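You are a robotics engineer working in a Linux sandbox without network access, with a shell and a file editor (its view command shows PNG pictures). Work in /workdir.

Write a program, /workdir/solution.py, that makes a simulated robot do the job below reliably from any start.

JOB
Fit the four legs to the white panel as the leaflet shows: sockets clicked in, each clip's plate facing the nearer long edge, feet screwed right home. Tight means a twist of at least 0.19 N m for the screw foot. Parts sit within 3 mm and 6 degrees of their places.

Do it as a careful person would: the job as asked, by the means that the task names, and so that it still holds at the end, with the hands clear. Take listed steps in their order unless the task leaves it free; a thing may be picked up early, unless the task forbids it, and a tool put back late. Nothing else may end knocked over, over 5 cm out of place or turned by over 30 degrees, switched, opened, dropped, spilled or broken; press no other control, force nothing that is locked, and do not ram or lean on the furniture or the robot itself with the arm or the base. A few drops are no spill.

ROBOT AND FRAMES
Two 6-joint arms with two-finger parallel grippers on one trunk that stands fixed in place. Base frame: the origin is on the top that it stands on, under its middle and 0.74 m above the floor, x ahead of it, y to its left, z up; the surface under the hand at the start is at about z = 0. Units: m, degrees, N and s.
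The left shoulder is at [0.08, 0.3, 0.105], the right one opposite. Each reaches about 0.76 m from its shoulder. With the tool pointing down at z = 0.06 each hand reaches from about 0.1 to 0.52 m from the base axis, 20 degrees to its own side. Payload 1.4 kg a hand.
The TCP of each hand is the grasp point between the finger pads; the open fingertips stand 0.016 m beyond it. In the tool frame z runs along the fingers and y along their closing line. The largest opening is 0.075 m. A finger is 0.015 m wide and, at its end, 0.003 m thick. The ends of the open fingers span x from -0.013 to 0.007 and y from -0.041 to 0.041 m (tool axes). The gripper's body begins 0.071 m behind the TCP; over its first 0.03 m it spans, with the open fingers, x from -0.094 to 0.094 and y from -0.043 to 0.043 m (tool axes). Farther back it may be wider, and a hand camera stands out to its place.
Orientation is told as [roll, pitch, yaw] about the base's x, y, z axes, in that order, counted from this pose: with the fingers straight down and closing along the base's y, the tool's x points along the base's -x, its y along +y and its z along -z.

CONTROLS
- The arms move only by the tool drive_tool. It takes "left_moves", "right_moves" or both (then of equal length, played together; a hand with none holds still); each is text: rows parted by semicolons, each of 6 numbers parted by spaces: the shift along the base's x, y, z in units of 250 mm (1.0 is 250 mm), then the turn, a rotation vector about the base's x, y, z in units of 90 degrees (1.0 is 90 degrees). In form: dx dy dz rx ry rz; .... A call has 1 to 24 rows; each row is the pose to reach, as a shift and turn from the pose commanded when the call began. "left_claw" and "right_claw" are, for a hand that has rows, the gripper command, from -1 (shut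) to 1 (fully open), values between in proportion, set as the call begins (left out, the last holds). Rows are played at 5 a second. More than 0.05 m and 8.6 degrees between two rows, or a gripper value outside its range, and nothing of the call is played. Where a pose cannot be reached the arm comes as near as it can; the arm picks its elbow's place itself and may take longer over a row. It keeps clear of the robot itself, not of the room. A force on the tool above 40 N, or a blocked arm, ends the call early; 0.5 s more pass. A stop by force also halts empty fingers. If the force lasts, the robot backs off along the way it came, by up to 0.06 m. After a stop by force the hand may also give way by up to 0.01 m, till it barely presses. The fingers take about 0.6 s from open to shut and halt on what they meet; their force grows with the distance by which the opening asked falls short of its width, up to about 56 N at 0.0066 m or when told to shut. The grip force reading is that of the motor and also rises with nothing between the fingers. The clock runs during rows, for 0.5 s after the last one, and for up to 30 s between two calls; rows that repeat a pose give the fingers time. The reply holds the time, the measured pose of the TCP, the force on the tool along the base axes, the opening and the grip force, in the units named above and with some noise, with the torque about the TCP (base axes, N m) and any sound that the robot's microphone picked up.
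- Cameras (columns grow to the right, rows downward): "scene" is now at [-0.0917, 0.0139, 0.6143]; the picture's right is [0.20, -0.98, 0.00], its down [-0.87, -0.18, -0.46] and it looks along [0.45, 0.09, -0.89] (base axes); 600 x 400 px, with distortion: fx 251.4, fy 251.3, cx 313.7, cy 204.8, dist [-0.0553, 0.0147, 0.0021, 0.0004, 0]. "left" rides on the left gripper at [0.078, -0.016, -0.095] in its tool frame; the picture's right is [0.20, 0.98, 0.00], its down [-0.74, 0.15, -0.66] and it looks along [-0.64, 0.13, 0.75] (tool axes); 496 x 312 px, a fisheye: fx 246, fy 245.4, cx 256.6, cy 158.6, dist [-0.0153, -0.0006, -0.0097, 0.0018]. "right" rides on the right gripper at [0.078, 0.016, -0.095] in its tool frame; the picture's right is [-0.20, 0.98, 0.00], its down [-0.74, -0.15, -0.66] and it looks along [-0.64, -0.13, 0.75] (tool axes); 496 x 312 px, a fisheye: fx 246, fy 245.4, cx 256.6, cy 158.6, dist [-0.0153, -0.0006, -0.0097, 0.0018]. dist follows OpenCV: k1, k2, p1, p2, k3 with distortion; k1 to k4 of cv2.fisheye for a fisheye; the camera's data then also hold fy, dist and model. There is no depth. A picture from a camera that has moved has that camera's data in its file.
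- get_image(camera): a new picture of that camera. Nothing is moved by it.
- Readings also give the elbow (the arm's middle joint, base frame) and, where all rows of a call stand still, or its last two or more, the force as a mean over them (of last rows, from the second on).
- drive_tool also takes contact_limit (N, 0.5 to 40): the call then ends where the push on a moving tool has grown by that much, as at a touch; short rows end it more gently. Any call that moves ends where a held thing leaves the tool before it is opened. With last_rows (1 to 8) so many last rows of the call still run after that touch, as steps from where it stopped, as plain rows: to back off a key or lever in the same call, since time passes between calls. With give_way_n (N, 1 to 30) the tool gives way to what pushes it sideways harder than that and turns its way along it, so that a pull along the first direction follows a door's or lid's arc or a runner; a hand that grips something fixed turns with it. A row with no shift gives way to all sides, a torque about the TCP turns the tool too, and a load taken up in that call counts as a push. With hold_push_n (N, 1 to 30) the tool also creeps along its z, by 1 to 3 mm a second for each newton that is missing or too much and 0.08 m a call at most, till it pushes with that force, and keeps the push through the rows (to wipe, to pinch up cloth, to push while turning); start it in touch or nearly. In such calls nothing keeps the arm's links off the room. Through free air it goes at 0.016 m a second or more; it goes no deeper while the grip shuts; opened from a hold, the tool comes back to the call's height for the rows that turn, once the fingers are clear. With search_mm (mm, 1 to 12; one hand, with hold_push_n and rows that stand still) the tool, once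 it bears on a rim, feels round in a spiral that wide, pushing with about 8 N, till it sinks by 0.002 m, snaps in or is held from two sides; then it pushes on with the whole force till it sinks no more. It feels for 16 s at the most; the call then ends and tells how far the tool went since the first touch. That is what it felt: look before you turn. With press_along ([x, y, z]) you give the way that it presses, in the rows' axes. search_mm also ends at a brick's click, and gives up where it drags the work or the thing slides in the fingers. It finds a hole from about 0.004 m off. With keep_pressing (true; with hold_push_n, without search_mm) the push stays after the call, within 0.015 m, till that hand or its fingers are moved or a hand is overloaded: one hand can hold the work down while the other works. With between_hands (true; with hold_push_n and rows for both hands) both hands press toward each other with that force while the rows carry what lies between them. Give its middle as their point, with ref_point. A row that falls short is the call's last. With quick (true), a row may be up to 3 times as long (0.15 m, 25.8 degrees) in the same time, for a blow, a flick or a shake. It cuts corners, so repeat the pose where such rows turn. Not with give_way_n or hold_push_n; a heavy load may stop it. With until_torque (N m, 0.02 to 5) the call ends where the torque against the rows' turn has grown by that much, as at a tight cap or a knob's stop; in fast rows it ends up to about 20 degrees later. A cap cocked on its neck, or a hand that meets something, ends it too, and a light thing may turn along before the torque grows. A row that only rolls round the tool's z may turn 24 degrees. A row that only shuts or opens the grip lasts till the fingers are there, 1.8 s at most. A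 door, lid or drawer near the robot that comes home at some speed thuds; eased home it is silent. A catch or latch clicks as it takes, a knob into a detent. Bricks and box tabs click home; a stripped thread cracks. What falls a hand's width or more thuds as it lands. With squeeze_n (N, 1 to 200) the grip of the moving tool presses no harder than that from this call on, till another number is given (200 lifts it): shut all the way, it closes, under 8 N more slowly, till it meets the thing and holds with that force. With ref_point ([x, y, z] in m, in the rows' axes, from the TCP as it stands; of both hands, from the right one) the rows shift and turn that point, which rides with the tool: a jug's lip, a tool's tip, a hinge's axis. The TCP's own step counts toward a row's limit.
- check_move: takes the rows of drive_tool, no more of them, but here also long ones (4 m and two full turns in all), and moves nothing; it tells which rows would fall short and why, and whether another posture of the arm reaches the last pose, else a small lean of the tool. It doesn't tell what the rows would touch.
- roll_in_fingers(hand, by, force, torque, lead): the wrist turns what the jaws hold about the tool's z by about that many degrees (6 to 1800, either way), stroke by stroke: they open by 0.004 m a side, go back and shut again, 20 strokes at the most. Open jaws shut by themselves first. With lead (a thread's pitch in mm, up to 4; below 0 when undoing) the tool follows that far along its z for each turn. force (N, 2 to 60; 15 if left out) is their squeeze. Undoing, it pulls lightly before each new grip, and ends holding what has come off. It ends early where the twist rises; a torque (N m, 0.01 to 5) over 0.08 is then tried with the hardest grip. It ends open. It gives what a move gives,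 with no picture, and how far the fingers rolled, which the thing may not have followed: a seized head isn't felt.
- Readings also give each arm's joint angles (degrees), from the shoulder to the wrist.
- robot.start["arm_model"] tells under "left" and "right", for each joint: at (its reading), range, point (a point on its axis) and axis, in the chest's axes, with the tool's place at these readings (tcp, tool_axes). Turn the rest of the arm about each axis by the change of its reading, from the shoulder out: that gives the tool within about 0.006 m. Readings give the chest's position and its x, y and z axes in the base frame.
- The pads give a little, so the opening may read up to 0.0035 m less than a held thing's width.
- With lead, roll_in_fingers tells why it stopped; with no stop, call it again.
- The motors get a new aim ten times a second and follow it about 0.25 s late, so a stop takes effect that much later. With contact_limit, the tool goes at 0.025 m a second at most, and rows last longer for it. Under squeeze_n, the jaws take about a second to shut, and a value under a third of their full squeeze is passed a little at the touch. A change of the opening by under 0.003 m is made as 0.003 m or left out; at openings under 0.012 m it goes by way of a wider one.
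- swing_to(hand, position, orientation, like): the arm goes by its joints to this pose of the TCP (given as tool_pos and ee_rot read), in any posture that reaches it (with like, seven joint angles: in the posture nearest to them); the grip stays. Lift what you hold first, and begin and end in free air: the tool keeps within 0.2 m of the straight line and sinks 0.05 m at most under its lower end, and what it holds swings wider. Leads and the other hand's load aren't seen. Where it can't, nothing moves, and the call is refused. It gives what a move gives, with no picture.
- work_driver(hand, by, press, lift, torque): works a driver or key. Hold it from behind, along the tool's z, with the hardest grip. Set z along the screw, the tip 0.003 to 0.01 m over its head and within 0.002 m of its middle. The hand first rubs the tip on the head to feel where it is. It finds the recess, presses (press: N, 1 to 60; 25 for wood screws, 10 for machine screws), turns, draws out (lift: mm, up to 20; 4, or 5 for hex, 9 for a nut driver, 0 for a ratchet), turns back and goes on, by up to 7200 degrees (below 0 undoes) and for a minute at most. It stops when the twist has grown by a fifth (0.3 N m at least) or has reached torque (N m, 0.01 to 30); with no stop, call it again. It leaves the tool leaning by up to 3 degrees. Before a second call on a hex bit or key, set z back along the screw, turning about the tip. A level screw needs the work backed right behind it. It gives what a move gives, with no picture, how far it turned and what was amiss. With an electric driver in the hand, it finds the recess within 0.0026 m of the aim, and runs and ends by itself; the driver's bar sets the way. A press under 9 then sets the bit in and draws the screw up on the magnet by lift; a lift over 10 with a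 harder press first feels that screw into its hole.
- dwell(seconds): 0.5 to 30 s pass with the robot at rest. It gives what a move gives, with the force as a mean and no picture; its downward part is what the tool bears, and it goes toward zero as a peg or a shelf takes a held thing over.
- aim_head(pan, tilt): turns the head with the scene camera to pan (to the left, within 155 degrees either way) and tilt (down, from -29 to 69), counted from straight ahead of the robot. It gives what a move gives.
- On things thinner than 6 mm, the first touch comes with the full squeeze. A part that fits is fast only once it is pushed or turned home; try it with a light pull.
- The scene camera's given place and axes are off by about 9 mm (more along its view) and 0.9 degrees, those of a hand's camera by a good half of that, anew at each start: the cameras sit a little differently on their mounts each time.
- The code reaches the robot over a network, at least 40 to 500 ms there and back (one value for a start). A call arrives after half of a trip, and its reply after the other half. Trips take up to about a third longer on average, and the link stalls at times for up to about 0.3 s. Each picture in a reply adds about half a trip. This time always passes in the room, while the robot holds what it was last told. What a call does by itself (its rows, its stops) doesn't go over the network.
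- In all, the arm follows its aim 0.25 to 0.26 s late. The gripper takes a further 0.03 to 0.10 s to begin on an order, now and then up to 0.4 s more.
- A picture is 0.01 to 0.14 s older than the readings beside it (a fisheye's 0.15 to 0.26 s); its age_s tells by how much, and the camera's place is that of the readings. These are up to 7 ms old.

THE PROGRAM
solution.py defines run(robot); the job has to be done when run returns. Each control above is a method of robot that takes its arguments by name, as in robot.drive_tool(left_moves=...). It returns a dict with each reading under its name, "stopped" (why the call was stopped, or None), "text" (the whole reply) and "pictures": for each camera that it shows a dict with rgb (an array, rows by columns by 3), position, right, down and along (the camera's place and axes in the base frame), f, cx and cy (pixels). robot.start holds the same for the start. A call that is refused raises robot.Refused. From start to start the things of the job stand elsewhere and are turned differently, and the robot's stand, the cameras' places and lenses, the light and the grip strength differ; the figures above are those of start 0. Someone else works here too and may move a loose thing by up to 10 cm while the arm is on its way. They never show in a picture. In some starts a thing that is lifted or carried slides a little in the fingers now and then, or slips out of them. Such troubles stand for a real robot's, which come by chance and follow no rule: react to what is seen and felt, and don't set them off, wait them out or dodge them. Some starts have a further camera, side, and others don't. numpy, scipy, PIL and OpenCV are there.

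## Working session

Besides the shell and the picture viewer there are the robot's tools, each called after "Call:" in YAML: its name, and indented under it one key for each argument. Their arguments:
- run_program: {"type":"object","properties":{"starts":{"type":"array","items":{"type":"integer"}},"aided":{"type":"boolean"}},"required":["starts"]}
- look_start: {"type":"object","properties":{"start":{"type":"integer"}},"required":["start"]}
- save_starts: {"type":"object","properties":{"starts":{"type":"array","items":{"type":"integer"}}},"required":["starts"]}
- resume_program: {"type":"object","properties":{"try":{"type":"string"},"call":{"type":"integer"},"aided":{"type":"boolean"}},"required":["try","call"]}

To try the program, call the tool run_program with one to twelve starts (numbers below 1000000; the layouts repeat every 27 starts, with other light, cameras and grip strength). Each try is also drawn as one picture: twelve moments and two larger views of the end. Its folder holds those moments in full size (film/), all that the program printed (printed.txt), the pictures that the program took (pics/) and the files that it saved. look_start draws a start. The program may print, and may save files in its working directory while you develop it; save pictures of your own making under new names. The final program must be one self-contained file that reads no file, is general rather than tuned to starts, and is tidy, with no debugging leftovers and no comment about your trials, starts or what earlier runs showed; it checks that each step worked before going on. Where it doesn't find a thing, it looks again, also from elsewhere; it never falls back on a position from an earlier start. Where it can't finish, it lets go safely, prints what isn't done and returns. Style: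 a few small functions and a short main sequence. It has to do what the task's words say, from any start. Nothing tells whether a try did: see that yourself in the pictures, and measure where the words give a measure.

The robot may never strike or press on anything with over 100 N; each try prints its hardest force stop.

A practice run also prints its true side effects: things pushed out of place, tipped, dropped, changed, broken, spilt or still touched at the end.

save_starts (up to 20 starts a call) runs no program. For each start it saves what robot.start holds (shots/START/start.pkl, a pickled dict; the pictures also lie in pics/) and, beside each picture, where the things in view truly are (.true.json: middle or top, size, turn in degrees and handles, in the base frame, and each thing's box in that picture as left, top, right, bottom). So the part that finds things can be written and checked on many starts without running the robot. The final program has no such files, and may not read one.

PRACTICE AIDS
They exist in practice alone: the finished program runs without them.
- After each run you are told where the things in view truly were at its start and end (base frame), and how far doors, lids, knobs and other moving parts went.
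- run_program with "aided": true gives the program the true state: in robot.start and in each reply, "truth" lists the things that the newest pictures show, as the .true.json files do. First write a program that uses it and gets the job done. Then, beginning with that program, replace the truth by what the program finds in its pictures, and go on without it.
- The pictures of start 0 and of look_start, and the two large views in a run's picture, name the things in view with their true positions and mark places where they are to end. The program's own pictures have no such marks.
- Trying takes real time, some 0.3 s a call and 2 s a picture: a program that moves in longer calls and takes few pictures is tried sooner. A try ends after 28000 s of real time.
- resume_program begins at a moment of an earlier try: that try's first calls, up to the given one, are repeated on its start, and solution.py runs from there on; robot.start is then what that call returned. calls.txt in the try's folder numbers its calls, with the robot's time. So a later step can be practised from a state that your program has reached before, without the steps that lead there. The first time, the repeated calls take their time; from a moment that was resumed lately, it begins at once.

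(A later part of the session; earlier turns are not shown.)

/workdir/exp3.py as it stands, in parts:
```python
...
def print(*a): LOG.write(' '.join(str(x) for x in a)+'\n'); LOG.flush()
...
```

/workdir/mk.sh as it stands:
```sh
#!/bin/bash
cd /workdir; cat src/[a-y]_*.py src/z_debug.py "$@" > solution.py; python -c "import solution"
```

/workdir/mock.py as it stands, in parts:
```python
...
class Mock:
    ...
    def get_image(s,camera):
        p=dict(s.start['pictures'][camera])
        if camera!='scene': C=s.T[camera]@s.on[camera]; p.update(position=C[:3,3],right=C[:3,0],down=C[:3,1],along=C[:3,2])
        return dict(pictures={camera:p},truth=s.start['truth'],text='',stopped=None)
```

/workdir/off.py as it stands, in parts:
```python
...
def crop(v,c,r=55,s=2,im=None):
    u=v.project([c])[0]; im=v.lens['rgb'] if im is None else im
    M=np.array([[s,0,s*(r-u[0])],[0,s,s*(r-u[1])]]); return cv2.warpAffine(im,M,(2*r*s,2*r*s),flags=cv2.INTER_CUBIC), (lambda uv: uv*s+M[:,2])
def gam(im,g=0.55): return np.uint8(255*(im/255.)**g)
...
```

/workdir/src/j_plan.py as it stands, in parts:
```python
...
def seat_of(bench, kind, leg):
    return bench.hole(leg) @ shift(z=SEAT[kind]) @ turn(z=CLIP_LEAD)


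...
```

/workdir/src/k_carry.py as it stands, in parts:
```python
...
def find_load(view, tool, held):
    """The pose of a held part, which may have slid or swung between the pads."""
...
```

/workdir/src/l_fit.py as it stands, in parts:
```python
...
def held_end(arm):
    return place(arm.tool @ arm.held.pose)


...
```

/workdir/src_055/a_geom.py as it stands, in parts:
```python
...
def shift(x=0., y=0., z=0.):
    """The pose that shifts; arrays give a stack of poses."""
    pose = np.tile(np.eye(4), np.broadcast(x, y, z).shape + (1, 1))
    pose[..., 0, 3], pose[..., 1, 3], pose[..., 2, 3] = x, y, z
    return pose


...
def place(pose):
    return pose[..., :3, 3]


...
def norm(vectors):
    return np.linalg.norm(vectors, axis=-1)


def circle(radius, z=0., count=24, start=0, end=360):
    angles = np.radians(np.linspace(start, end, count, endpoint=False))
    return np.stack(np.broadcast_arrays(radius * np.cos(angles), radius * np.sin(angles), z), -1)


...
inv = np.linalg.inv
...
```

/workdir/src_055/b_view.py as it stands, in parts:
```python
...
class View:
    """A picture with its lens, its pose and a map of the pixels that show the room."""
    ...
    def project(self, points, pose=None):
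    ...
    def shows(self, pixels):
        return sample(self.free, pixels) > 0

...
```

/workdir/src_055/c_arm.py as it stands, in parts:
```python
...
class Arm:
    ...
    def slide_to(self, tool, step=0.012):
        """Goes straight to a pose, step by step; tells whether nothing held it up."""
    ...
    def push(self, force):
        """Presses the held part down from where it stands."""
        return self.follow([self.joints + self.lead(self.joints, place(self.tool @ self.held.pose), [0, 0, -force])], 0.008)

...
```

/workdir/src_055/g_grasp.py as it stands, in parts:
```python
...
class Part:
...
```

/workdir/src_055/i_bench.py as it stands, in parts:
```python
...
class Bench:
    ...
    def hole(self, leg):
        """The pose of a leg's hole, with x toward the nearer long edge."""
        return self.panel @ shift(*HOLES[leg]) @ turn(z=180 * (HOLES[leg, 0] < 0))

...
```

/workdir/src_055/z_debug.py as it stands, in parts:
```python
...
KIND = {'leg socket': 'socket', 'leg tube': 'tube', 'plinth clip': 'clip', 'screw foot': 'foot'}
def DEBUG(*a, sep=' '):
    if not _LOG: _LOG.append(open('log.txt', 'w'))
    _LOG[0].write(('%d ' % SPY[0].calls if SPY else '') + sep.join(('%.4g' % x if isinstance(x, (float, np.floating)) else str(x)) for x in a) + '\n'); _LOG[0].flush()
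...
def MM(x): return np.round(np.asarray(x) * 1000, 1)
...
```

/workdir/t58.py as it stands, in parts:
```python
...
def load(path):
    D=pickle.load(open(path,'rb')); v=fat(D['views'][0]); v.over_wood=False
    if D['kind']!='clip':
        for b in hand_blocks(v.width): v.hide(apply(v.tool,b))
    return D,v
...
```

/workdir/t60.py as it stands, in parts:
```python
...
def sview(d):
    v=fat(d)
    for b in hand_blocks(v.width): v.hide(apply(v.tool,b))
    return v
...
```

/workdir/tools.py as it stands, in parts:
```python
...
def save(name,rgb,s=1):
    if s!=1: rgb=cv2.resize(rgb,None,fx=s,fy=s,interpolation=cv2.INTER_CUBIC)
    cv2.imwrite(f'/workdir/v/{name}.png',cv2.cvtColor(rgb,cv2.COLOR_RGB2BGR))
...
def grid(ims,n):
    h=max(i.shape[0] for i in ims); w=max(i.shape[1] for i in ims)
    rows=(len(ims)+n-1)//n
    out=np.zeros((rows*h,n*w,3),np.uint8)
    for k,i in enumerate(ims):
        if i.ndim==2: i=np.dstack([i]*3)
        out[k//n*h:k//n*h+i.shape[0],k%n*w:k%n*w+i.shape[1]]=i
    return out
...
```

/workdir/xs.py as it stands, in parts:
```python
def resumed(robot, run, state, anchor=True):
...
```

```bash
cd /workdir; cat > t98.py <<'E'
import glob,re,sys,numpy as np
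N=[]
for d in sorted(sum([glob.glob(f'runs/{r}_start*') for r in sys.argv[1:]],[])):
    kind=None; cur=None
    for l in open(d+'/log.txt'):
        w=l.split()
        if len(w)>3 and w[1]=='move': kind=w[2]; cur=dict(run=d[5:],hops=[],binds=[],leg=w[4],call=w[0]); 
        if kind!='clip' or cur['leg']=='None': continue
        if 'carry risk' in l and 'q' not in cur: cur['q']=l[l.index('['):].strip(); N.append(cur)
        if 'grasp lean' in l: cur['lean']=w[3]
        v=[np.array(x.split(),float) for x in re.findall(r'\[([^\]]*)\]',l)] if (' hop ' in l or ' binds ' in l or ' seated ' in l) else 0
        if ' hop ' in l: cur['hops'].append((v[0],v[1],v[2],'True' in l))
        if ' binds ' in l: cur['binds'].append(v[0][2])
        if ' seated ' in l: cur['left']=v[0][2]
print(len(N),'hops',np.bincount([len(c['hops']) for c in N]),'binds',np.bincount([len(c['binds']) for c in N]))
for c in N:
    if len(c['hops'])>3 or len(c['binds'])>1: print(c['run'],c['call'],'leg',c['leg'],'lean',c['lean'],c['q'],'z',' '.join('%.1f'%h[1][2] for h in c['hops']),'| binds',np.round(c['binds']).astype(int),c.get('left'))
print('single binds',[int(c['binds'][0]) for c in N if len(c['binds'])==1])
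E
python t98.py 048 055 059 | cut -c1-220
```

```text
137 hops [ 0 95 18  8  2  3  4  0  0  2  0  0  1  1  1  1  1] binds [114   8   2  13]
048_start325 829 leg 0 lean 20 [-35.  13.  78.  75. -12. -39.] z -8.9 | binds [37 38] 0.5
048_start328 805 leg 3 lean 20 [ -4. -29. 115.  81. -10. -28.] z -9.4 | binds [36 37 37] 37.4
048_start336 773 leg 1 lean 20 [ 8. 10. 83. 69.  1.  0.] z 0.3 0.5 0.1 0.2 -0.1 -0.1 0.2 -0.1 -0.8 -0.7 -0.6 -0.6 0.1 -0.4 -12.9 | binds [] -0.1
048_start343 734 leg 0 lean 45 [56. 39. 51. 48. 18. 20.] z 0.8 0.8 0.8 0.2 1.7 1.6 0.4 1.0 0.9 0.6 -0.1 -15.4 | binds [] 0.4
048_start344 836 leg 0 lean 30 [-43.  25.  63.  73. -28. -54.] z 0.1 -0.3 -0.4 -0.5 -0.1 -0.4 -0.3 -0.6 -9.0 | binds [] -0.3
048_start345 856 leg 2 lean 20 [-52.  -8. 100.  77. -16. -46.] z -1.3 -2.2 -0.4 -10.3 | binds [] 1.8
048_start346 578 leg 3 lean 15 [ 14. -19. 107.  73.   1.   6.] z -9.6 | binds [39 39 39] 39.2
048_start346 629 leg 2 lean 25 [-45. -14. 105.  69. -20. -50.] z -10.2 | binds [37 38 37] 37.9
048_start347 638 leg 2 lean 25 [62. 24. 65. 78. 22. 48.] z 0.1 -0.7 -0.9 -0.8 0.2 -12.4 | binds [38] -0.4
048_start348 645 leg 3 lean 20 [-27. -19. 109.  69.  -3. -13.] z -0.5 -1.1 -1.4 -9.6 | binds [] 0.3
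048_start349 633 leg 2 lean 25 [62. 20. 70. 72. 15. 41.] z -0.9 -1.3 -1.0 -0.7 -0.3 -0.7 -0.5 -0.6 -1.0 -0.7 -0.8 -0.7 -1.4 -12.1 | binds [] -0.6
055_start358 646 leg 0 lean 35 [-33.   5.  90.  59. -27. -44.] z -12.2 | binds [37 37 38] 37.9
055_start358 866 leg 3 lean 15 [ 14. -18. 107.  74.   2.   9.] z -8.1 | binds [64 64 64] 64.6
055_start363 769 leg 0 lean 20 [-24.  17.  74.  74. -10. -31.] z -11.0 | binds [39 39 39] 39.0
055_start368 629 leg 3 lean 20 [-27. -17. 107.  71.  -5. -21.] z -10.3 | binds [38 38 38] 38.4
055_start372 794 leg 2 lean 25 [-55. -10. 103.  75. -21. -49.] z -0.3 -0.2 -0.4 -0.3 -1.7 -9.8 | binds [] 0.1
055_start372 1082 leg 0 lean 35 [56. 32. 56. 62. 15. 23.] z 1.0 1.4 1.0 1.2 -0.0 -8.3 | binds [] 0.3
055_start372 1232 leg 1 lean 15 [-0.  6. 87. 77. -2. -7.] z -9.3 | binds [39 39] 0.8
055_start374 630 leg 1 lean 30 [-15.  -1.  96.  57. -19. -28.] z -8.8 | binds [36 38 38] 37.9
055_start374 682 leg 2 lean 25 [62. 26. 61. 81. 20. 47.] z -0.5 -0.3 -0.5 -0.6 -0.3 0.1 -0.4 -0.4 -8.6 | binds [] -0.5
055_start375 773 leg 1 lean 15 [-16.  14.  75.  74.  -3. -19.] z -8.8 | binds [37 38 37] 37.7
055_start376 630 leg 2 lean 25 [62. 20. 69. 73. 15. 42.] z -1.5 0.0 -0.7 -1.3 -9.2 | binds [] -0.9
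055_start377 891 leg 0 lean 40 [56. 37. 47. 73. 36. 66.] z -0.2 0.4 -0.4 -0.3 0.3 0.2 0.1 -0.6 0.3 0.0 -0.1 -0.3 -0.7 -0.1 0.0 -12.6 | binds [40 39 39] 39.6
059_start406 581 leg 1 lean 15 [-0.  3. 90. 74. -2. -7.] z -8.8 | binds [39 38 38] 38.7
059_start406 634 leg 2 lean 20 [-53.  -9. 100.  77. -13. -48.] z -10.6 | binds [38 38 38] 38.5
059_start408 648 leg 3 lean 20 [ 14. -20. 110.  72.   4.   6.] z 0.0 0.5 0.2 0.1 0.4 0.3 0.3 0.8 0.7 0.3 -1.0 -1.0 -10.3 | binds [] 2.9
059_start408 950 leg 1 lean 20 [  8.  12.  81.  71.  -2. -11.] z 0.1 -0.2 -0.1 -0.1 -10.3 | binds [] -0.2
059_start409 699 leg 2 lean 30 [72. 27. 61. 77. 24. 48.] z 0.3 0.2 0.8 -0.1 -0.6 -9.3 | binds [] -0.4
059_start410 664 leg 1 lean 25 [-23.  -2.  95.  67. -17. -37.] z -1.0 -0.4 -0.6 -0.6 -9.9 | binds [] -0.5
059_start411 1047 leg 3 lean 20 [-15. -22. 110.  71.  -6. -22.] z -8.2 | binds [63 63 63] 63.0
single binds [37, 36, 38, 58, 38, 37, 37, 37]
```

```bash
cd /workdir; cat >> xs.py <<'E'
def resumed_at(robot, run, call, leg=None):
    """state in the middle of a step: last checkpoint, held part from the last load shot, aims from the trace"""
    import os, glob
    d = '/workdir/runs/%s_start%s/' % (run, os.getcwd().split('_start')[-1].split('_')[0])
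    last = lambda pat, k: max((n, f) for f in glob.glob(d + pat) for n in [int(f.split('/')[-1].split('_')[1].split('.')[0])] if n <= call)
    bench = resumed(robot, run, last('state_*.pkl', 1)[0], False); SPY[0].calls = call
    T = np.loadtxt(d + 'trace.txt'); T = T[T[:, 0] <= call]
    for arm in bench.arms: arm.aim = T[T[:, 1] == arm.sign][-1, 5:11]
    arm = bench.arms[int(T[-1, 1] < 0)]
    D = pickle.load(open(last('shot_*_load.pkl', 1)[1], 'rb')); v = D['views'][0]
    view = View(v['lens'], v['pose']); view.mingled = [D['kind']]
    held = Part(D['kind'], inv(v['tool']) @ D['pose'])
    arm.held = Part(D['kind'], inv(v['tool']) @ find_load(view, v['tool'], held), shift(0.12, 0, 0))
    return bench, arm
def AT(arm, bench, leg):
    SPY[0].get_image(camera=arm.side); out = ''
    for t in SPY[0].last:
        if t['name'] in KIND and norm((t['centre'] - place(bench.hole(leg)))[:2]) < 0.04: out += ' %s %s/%d' % (KIND[t['name']][0], MM(t['centre']).astype(int), t['tilt'])
    return out
E
cat > x30.py <<'E'
@guarded
def run(robot):
    import os
    here = int(os.getcwd().split('_start')[-1].split('_')[0])
    bench, arm = resumed_at(robot, '059', {411: 1089, 408: 785}[here]); leg = 3
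    def log(tag): DEBUG(tag, MM(held_end(arm) - place(seat_of(bench, 'clip', leg))), arm.force, AT(arm, bench, leg))
    log('begin')
    arm.push(0); log('eased')
    t = arm.tool
    arm.slide_to(shift(z=0.005) @ t, 0.003); log('lifted')
    arm.slide_to(shift(z=0.011) @ t, 0.003); log('lifted')
    for d in (0.005, 0), (-0.005, 0), (0, 0.005), (0, -0.005), (0, 0):
        arm.slide_to(shift(*d, 0.011) @ t); log('aside')
    arm.slide_to(shift(z=-0.003) @ t, 0.003); log('down')
    for f in 5, 10, 15, 20, 25:
        arm.push(f); log('push %d' % f)
E
./mk.sh xs.py x30.py
```

```text
(no output)
```

Call:
resume_program:
  try: "059_start411"
  call: 1089
  aided: true

```text
start 411: the program ran to its end; ended at 1184 s after 36 calls; force stops 0; side effects: legs clip0 is still touched; picture: runs/060_start411/film.png
truly, at the start (base frame, m): leg tube middle [0.116, 0.205, 0.048], turned 169.0 degrees; plinth clip middle [0.244, -0.103, 0.038], turned 1.0 degrees; leg tube middle [0.164, 0.482, 0.048], turned -18.0 degrees; plinth clip middle [0.256, -0.17, 0.035], turned -85.0 degrees; leg tube middle [0.49, 0.657, 0.048], turned -20.0 degrees; plinth clip middle [0.259, -0.245, 0.035], turned -90.0 degrees; leg tube middle [0.208, 0.394, 0.048], turned -118.0 degrees; plinth clip middle [0.323, -0.265, 0.035], turned -7.0 degrees; leg socket middle [0.429, 0.379, 0.02], turned 88.0 degrees; screw foot middle [0.146, -0.21, 0.019], turned 166.0 degrees; leg socket middle [0.265, 0.47, 0.034], turned -90.0 degrees; screw foot middle [0.531, -0.249, 0.019], turned 33.0 degrees; leg socket middle [0.437, 0.512, 0.02], turned 26.0 degrees; screw foot middle [0.412, -0.145, 0.02], turned -142.0 degrees; leg socket middle [0.35, 0.682, 0.021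], turned 169.0 degrees; screw foot middle [0.208, -0.026, 0.019], turned 163.0 degrees
truly, at the end (base frame, m): leg tube middle [0.263, 0.25, 0.071], turned -176.0 degrees; plinth clip middle [0.256, 0.249, 0.067], turned -82.0 degrees; leg tube middle [0.265, 0.049, 0.071], turned -139.0 degrees; plinth clip middle [0.258, 0.048, 0.055], turned -83.0 degrees; leg tube middle [0.405, 0.049, 0.072], turned -90.0 degrees; plinth clip middle [0.411, 0.252, 0.055], turned 97.0 degrees; leg tube middle [0.405, 0.251, 0.071], turned 171.0 degrees; plinth clip middle [0.411, 0.05, 0.056], turned 97.0 degrees; leg socket middle [0.265, 0.05, 0.026], turned 26.0 degrees; screw foot middle [0.146, -0.21, 0.019], turned 166.0 degrees; leg socket middle [0.265, 0.25, 0.026], turned -121.0 degrees; screw foot middle [0.531, -0.249, 0.019], turned 33.0 degrees; leg socket middle [0.405, 0.25, 0.026], turned 42.0 degrees; screw foot middle [0.412, -0.145, 0.02], turned -142.0 degrees; leg socket middle [0.405, 0.05, 0.027], turned 15.0 degrees; screw foot middle [0.208, -0.026, 0.019], turned 163.0 degrees
```

Call:
resume_program:
  try: "059_start408"
  call: 785
  aided: true

```text
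start 408: the program ran to its end; ended at 1014 s after 35 calls; force stops 0; side effects: legs clip0 is still touched; picture: runs/061_start408/film.png
truly, at the start (base frame, m): leg tube middle [0.452, 0.433, 0.048], turned -132.0 degrees; plinth clip middle [0.28, 0.001, 0.039], turned -123.0 degrees; leg tube middle [0.208, 0.772, 0.048], turned 98.0 degrees; plinth clip middle [0.259, -0.071, 0.035], turned -88.0 degrees; leg tube middle [0.453, 0.497, 0.048], turned -51.0 degrees; plinth clip middle [0.289, -0.151, 0.038], turned 168.0 degrees; leg tube middle [0.178, 0.469, 0.048], turned -167.0 degrees; plinth clip middle [0.26, -0.218, 0.035], turned -89.0 degrees; leg socket middle [0.265, 0.495, 0.034], turned -90.0 degrees; screw foot middle [0.074, 0.15, 0.019], turned 122.0 degrees; leg socket middle [0.265, 0.57, 0.034], turned -90.0 degrees; screw foot middle [0.225, -0.293, 0.019], turned -60.0 degrees; leg socket middle [0.425, 0.642, 0.02], turned -80.0 degrees; screw foot middle [0.429, -0.12, 0.019], turned 121.0 degrees; leg socket middle [0.383, 0.812, 0.02], turned -79.0 degrees; screw foot middle [0.074, -0.116, 0.019], turned 43.0 degrees
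truly, at the end (base frame, m): leg tube middle [0.262, 0.349, 0.071], turned -143.0 degrees; plinth clip middle [0.254, 0.348, 0.101], turned -83.0 degrees; leg tube middle [0.405, 0.35, 0.071], turned 34.0 degrees; plinth clip middle [0.259, -0.071, 0.035], turned -88.0 degrees; leg tube middle [0.406, 0.15, 0.071], turned -115.0 degrees; plinth clip middle [0.289, -0.151, 0.038], turned 168.0 degrees; leg tube middle [0.266, 0.15, 0.071], turned 100.0 degrees; plinth clip middle [0.26, -0.218, 0.035], turned -89.0 degrees; leg socket middle [0.265, 0.15, 0.026], turned -165.0 degrees; screw foot middle [0.074, 0.15, 0.019], turned 122.0 degrees; leg socket middle [0.265, 0.35, 0.026], turned -124.0 degrees; screw foot middle [0.225, -0.293, 0.019], turned -60.0 degrees; leg socket middle [0.405, 0.35, 0.026], turned -103.0 degrees; screw foot middle [0.429, -0.12, 0.019], turned 121.0 degrees; leg socket middle [0.405, 0.15, 0.027], turned -121.0 degrees; screw foot middle [0.074, -0.116, 0.019], turned 43.0 degrees
```

```bash
cd /workdir; cut -c1-190 runs/060_start411/log.txt runs/061_start408/log.txt
```

```text
1089   fits 0.642 0.6922
1090 begin [ 0.1  1.1 63.5] [-0.6 -0.4  5.7]  t [265 249  71]/1 c [259 249 119]/1 s [265 250  26]/1
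1092 eased [-0.1  0.1 63.7] [-0.9 -0.3 -1.2]  t [265 249  71]/1 c [258 249 119]/1 s [265 250  26]/1
1095 lifted [-0.8  0.2 69.7] [ 0.9  0.6 -0.5]  t [264 249  76]/1 c [258 249 124]/1 s [265 250  26]/1
1098 lifted [-1.4  0.4 75.3] [-0.9  0.  -0.6]  t [264 249  82]/1 c [257 249 130]/1 s [265 250  26]/1
1100 aside [ 1.9  0.  74.3] [-1.5  0.  -1.6]  t [266 249  81]/1 c [260 249 129]/1 s [265 250  26]/1
1102 aside [-5.5 -0.6 75.6] [0.7 0.1 0.4]  t [262 249  82]/4 c [253 249 130]/1 s [265 250  26]/1
1104 aside [-3.7  4.9 73.9] [-0.9 -0.8 -0.6]  t [264 250  71]/1 c [255 254 129]/1 s [265 250  26]/1
1106 aside [-0.9 -4.8 72.1] [-0.3  1.  -1.5]  t [264 248  71]/3 c [257 244 127]/2 s [265 250  26]/1
1108 aside [-0.1 -0.6 76. ] [-1.2 -1.  -1.7]  t [264 250  71]/1 c [259 248 131]/1 s [265 250  26]/1
1115 down [-1.   0.8 60.4] [0.5 0.3 0.4]  t [265 250  71]/0 c [258 250 115]/1 s [265 250  26]/1
1117 push 5 [-4.8  0.8 56. ] [ 0.9 -1.7  0.7]  t [263 250  71]/3 c [254 250 111]/1 s [265 250  26]/0
1119 push 10 [-6.3  1.4 47.2] [ 2.  -0.6  1.3]  t [263 251  71]/3 c [254 250 103]/2 s [265 250  26]/1
1121 push 15 [-5.7  1.3 38.5] [ 2.8 -1.5  6.8]  t [264 251  71]/1 c [256 250  94]/2 s [265 250  26]/1
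1123 push 20 [-5.2  1.6 34.4] [ 0.  -1.  16.5]  t [265 251  71]/1 c [258 250  93]/2 s [265 250  26]/0
1125 push 25 [-7.3  0.7 11.4] [ 5.1 -1.7  0.6]  t [263 250  71]/3 c [256 249  67]/0 s [265 250  26]/1
785   fits 0.6724 0.7145
786 begin [ 1.6  0.4 71.4] [-0.6  0.5  8.3]  t [265 350  70]/0 c [260 350 125]/1 s [265 350  26]/0
788 eased [ 1.6  0.4 71.4] [ 0.4 -0.1  0.7]  t [265 350  70]/0 c [260 350 125]/1 s [265 350  26]/0
791 lifted [ 1.8  0.5 77.5] [ 0.3  0.2 -2. ]  t [265 350  76]/1 c [260 350 131]/1 s [265 350  26]/0
794 lifted [ 1.7  0.5 82.7] [-1.8  0.1 -1. ]  t [265 350  81]/1 c [260 350 136]/1 s [265 350  26]/0
796 aside [ 5.8  1.  82.9] [-1.1  0.7 -1.9]  t [267 350  81]/3 c [265 350 136]/1 s [265 350  26]/0
798 aside [-1.8 -0.7 83. ] [-0.7  0.1 -0.9]  t [265 350  71]/0 c [256 348 137]/1 s [265 350  26]/0
800 aside [ 0.2  4.7 81.1] [-0.9 -0.4 -0.9]  t [265 350  71]/0 c [259 354 135]/1 s [265 350  26]/0
802 aside [ 1.9 -3.2 81.9] [0.9 0.4 0.2]  t [265 350  71]/0 c [261 346 136]/1 s [265 350  26]/0
804 aside [ 1.5 -1.  83.3] [1.1 0.2 1.7]  t [265 350  71]/0 c [260 348 137]/1 s [265 350  26]/0
810 down [ 1.7  0.1 73.5] [-1.2 -0.9  6.4]  t [265 350  71]/0 c [260 349 127]/2 s [265 350  26]/0
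812 push 5 [-0.1 -0.4 73.2] [ 0.2 -1.   5.4]  t [264 350  71]/1 c [259 348 127]/1 s [265 350  26]/0
814 push 10 [-1.3 -0.7 73. ] [-0.1 -0.1  9.4]  t [264 350  71]/2 c [257 349 127]/1 s [265 350  26]/0
816 push 15 [-2.7  0.2 72.2] [ 1.3  1.3 13. ]  t [263 351  71]/3 c [257 350 127]/2 s [265 350  26]/0
818 push 20 [-3.3  0.5 69.6] [ 1.6  0.1 17.2]  t [263 351  71]/3 c [257 350 126]/5 s [265 350  26]/0
820 push 25 [-7.7 -1.5 45.3] [5.8 0.7 3.8]  t [262 349  71]/4 c [254 348 101]/5 s [265 350  26]/1
```

```bash
cd /workdir; grep -h "site tube" runs/059_start412/log.txt | tail -9 | cut -c1-150; python - <<'E'
import glob,numpy as np
R={}
for f in glob.glob('runs/05[59]_*/log.txt')+glob.glob('runs/048_*/log.txt'):
    for l in open(f):
        w=l.split()
        if len(w)>3 and w[1]=='move': k=w[2]
        if len(w)>2 and w[1]=='mouth': R.setdefault(k,[]).append((round(float(w[2]),2),f[5:17],w[0]))
for k,v in R.items():
    v=[x for x in v if not(x[1]=='055_start372' and int(x[2])>1900)]
    print(k,len(v),np.median([x[0] for x in v]),sorted(v)[:7])
E
cat > t99.py <<'E'
from t60 import *
ims=[]
for f,c in ('runs/059_start412/survey_619.pkl',[0.141,0.386,0.016]),('runs/059_start408/survey_1963.pkl',[0.342,0.372,0.034]):
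    E=pickle.load(open(f,'rb')); W=[sview(d) for d in E['views']]
    V=sorted(W,key=lambda v:v.shows(v.project(circle(0.04)+c)).mean()**2/norm(place(v.pose)-c))[-4:]
    ims+=[gam(crop(v,c,75,2)[0],0.7) for v in V]
tools.save('a',tools.grid(ims,4),1)
E
ls runs/059_start412/survey* runs/059_start408/survey* | head -20 | tr '\n' ' '; python t99.py
```

```text
157 site tube 0.792 {'tube': 0.79, 'foot': 0.36} [0.48  0.426 0.046] tilt 0 | ok off [-10   1  -2] tilt 0 yaw 150
619 site tube 0.4515 {'tube': 0.45, 'foot': 0.33} [0.138 0.377 0.016] tilt 90 | ok off [-14  -7   0] tilt 90 yaw -21
703 site tube 0.8241 {'tube': 0.82, 'foot': 0.37} [0.142 0.385 0.015] tilt 91 | ok off [-10   1  -1] tilt 90 yaw -21
799 site tube 0.4689 {'tube': 0.47, 'foot': 0.37} [0.137 0.376 0.016] tilt 92 | ok off [-15  -8   0] tilt 90 yaw -21
892 site tube 0.8851 {'tube': 0.89, 'foot': 0.34} [0.141 0.385 0.015] tilt 91 | ok off [-11   1  -1] tilt 90 yaw -21
988 site tube 0.4831 {'tube': 0.48, 'foot': 0.33} [0.137 0.376 0.016] tilt 92 | ok off [-15  -8   0] tilt 90 yaw -21
1081 site tube 0.4504 {'tube': 0.45, 'foot': 0.36} [0.138 0.376 0.017] tilt 90 | ok off [-14  -8   1] tilt 90 yaw -21
1165 site tube 0.8166 {'tube': 0.82, 'foot': 0.33} [0.142 0.385 0.015] tilt 91 | ok off [-10   1  -1] tilt 90 yaw -21
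1261 site tube 0.8837 {'tube': 0.88, 'foot': 0.36} [0.142 0.385 0.015] tilt 92 | ok off [-10   1  -1] tilt 90 yaw -21
socket 152 0.62 [(0.28, '048_start339', '347'), (0.34, '059_start409', '350'), (0.36, '055_start374', '327'), (0.36, '059_start412', '336'), (0.37, '048_start325', '340'), (0.37, '048_start347', '338'), (0.37, '059_start407', '336')]
tube 141 0.62 [(0.0, '048_start325', '590'), (0.0, '048_start325', '634'), (0.0, '048_start346', '550'), (0.0, '055_start367', '553'), (0.08, '048_start325', '548'), (0.15, '059_start413', '597'), (0.2, '055_start367', '497')]
clip 162 0.62 [(0.0, '055_start353', '687'), (0.0, '059_start407', '658'), (0.01, '059_start411', '1227'), (0.12, '059_start408', '798'), (0.19, '055_start372', '1106'), (0.41, '059_start407', '864'), (0.53, '059_start407', '761')]
foot 126 0.54 [(0.0, '059_start411', '1896'), (0.1, '059_start408', '1849'), (0.13, '048_start348', '1102'), (0.16, '048_start346', '869'), (0.17, '055_start363', '853'), (0.18, '048_start343', '924'), (0.24, '059_start413', '1446')]
runs/059_start408/survey_154.pkl runs/059_start408/survey_1963.pkl runs/059_start408/survey_2047.pkl runs/059_start408/survey_2143.pkl runs/059_start408/survey_2236.pkl runs/059_start408/survey_2332.pkl runs/059_start408/survey_2425.pkl runs/059_start408/survey_2509.pkl runs/059_start408/survey_2605.pkl runs/059_start412/survey_1081.pkl runs/059_start412/survey_1165.pkl runs/059_start412/survey_1261.pkl runs/059_start412/survey_157.pkl runs/059_start412/survey_619.pkl runs/059_start412/survey_703.pkl runs/059_start412/survey_799.pkl runs/059_start412/survey_892.pkl runs/059_start412/survey_988.pkl 
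```

View /workdir/v/a.png

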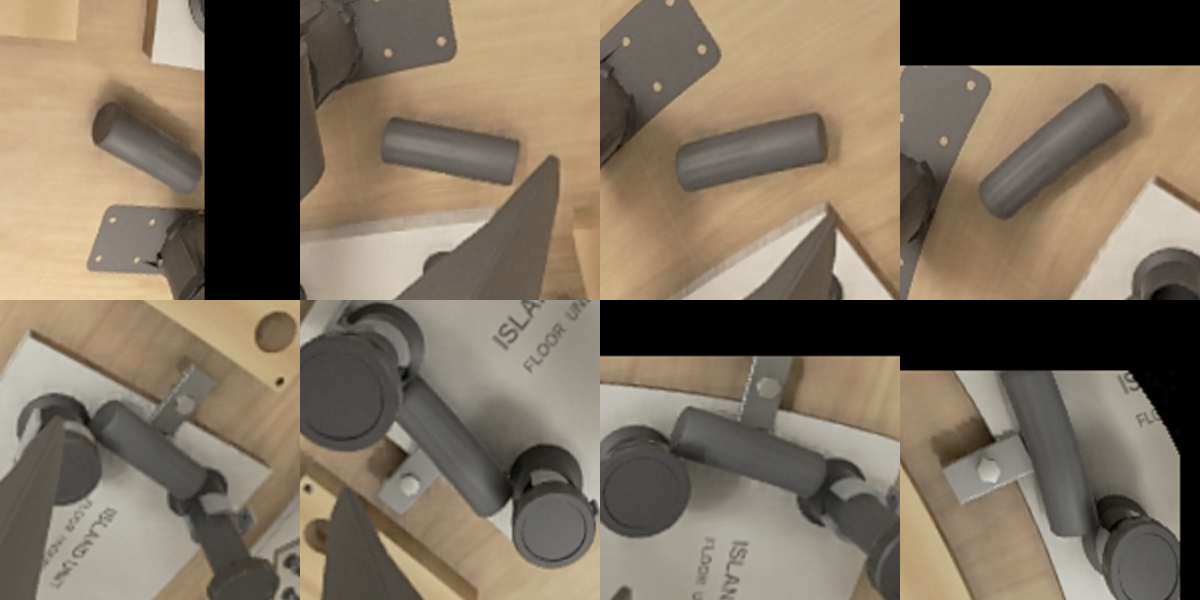

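```bash
cd /workdir && cp -r src src_059 && ./mk.sh && wc -l src/*.py && cat mk.sh && ls
```

```text
  118 src/a_geom.py
   76 src/b_view.py
  169 src/c_arm.py
  112 src/d_room.py
  152 src/e_cal.py
  160 src/f_parts.py
   93 src/g_grasp.py
   92 src/h_survey.py
   88 src/i_bench.py
   84 src/j_plan.py
  169 src/k_carry.py
  133 src/l_fit.py
  165 src/m_screw.py
   69 src/y_main.py
   61 src/z_debug.py
 1741 total
#!/bin/bash
cd /workdir; cat src/[a-y]_*.py src/z_debug.py "$@" > solution.py; python -c "import solution"
an1.py
bot0.py
cal1.py
cal2.py
cal3.py
cal4.py
cal5.py
cal6.py
cal7.py
cal8.py
cal9.py
cal_0.pkl
cal_26.pkl
cal_8.pkl
e1.py
e2.py
ed.py
exp1.py
exp2.py
exp3.py
geo1.py
kin0.py
lg.sh
lib0.py
loose_0.pkl
loose_12.pkl
loose_17.pkl
loose_5.pkl
mk.sh
mock.py
o0.txt
o1.txt
off.py
old
p.out
p.py
p1.txt
p2.txt
pics
pw.py
runs
selfs_in.pkl
selfx.npy
sh.py
shots
sm.sh
solution.py
src
src_032
src_038b
src_044
src_048
src_055
src_059
start0
t1.py
t10.py
t11.py
t12.py
t13.py
t14.py
t15.py
t16.py
t17.py
t18.py
t19.py
t2.py
t20.py
t21.py
t22.py
t23.py
t24.py
t25.py
t26.py
t27.py
t28.py
t29.py
t3.py
t30.py
t31.py
t32.py
t33.py
t34.py
t4.py
t40.py
t41.py
t42.py
t43.py
t44.py
t5.py
t50.py
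t51.py
t52.py
t53.py
t54.py
t55.py
t56.py
t57.py
t58.py
t59.py
t6.py
t60.py
t61.py
t62.py
t63.py
t64.py
t65.py
t66.py
t67.py
t68.py
t69.py
t7.py
t70.py
t71.py
t72.py
t73.py
t74.py
t75.py
t76.py
t77.py
t78.py
t79.py
t8.py
t80.py
t81.py
t82.py
t83.py
t84.py
t85.py
t86.py
t87.py
t88.py
t89.py
t9.py
t90.pkl
t90.py
t91.py
t92.py
t93.py
t94.py
t95.py
t96.py
t97.py
t98.py
t99.py
tip1.py
tools.py
tr.py
tr2.py
v
ways.pkl
x1.py
x10.py
x11.py
x12.py
x13.py
x14.py
x15.py
x16.py
x17.py
x18.py
x19.py
x2.py
x20.py
x21.py
x22.py
x23.py
x24.py
x25.py
x26.py
x27.py
x28.py
x29.py
x3.py
x30.py
x4.py
x5.py
x6.py
x7.py
x7a.py
x8.py
x9.py
x9a.py
xs.py
```

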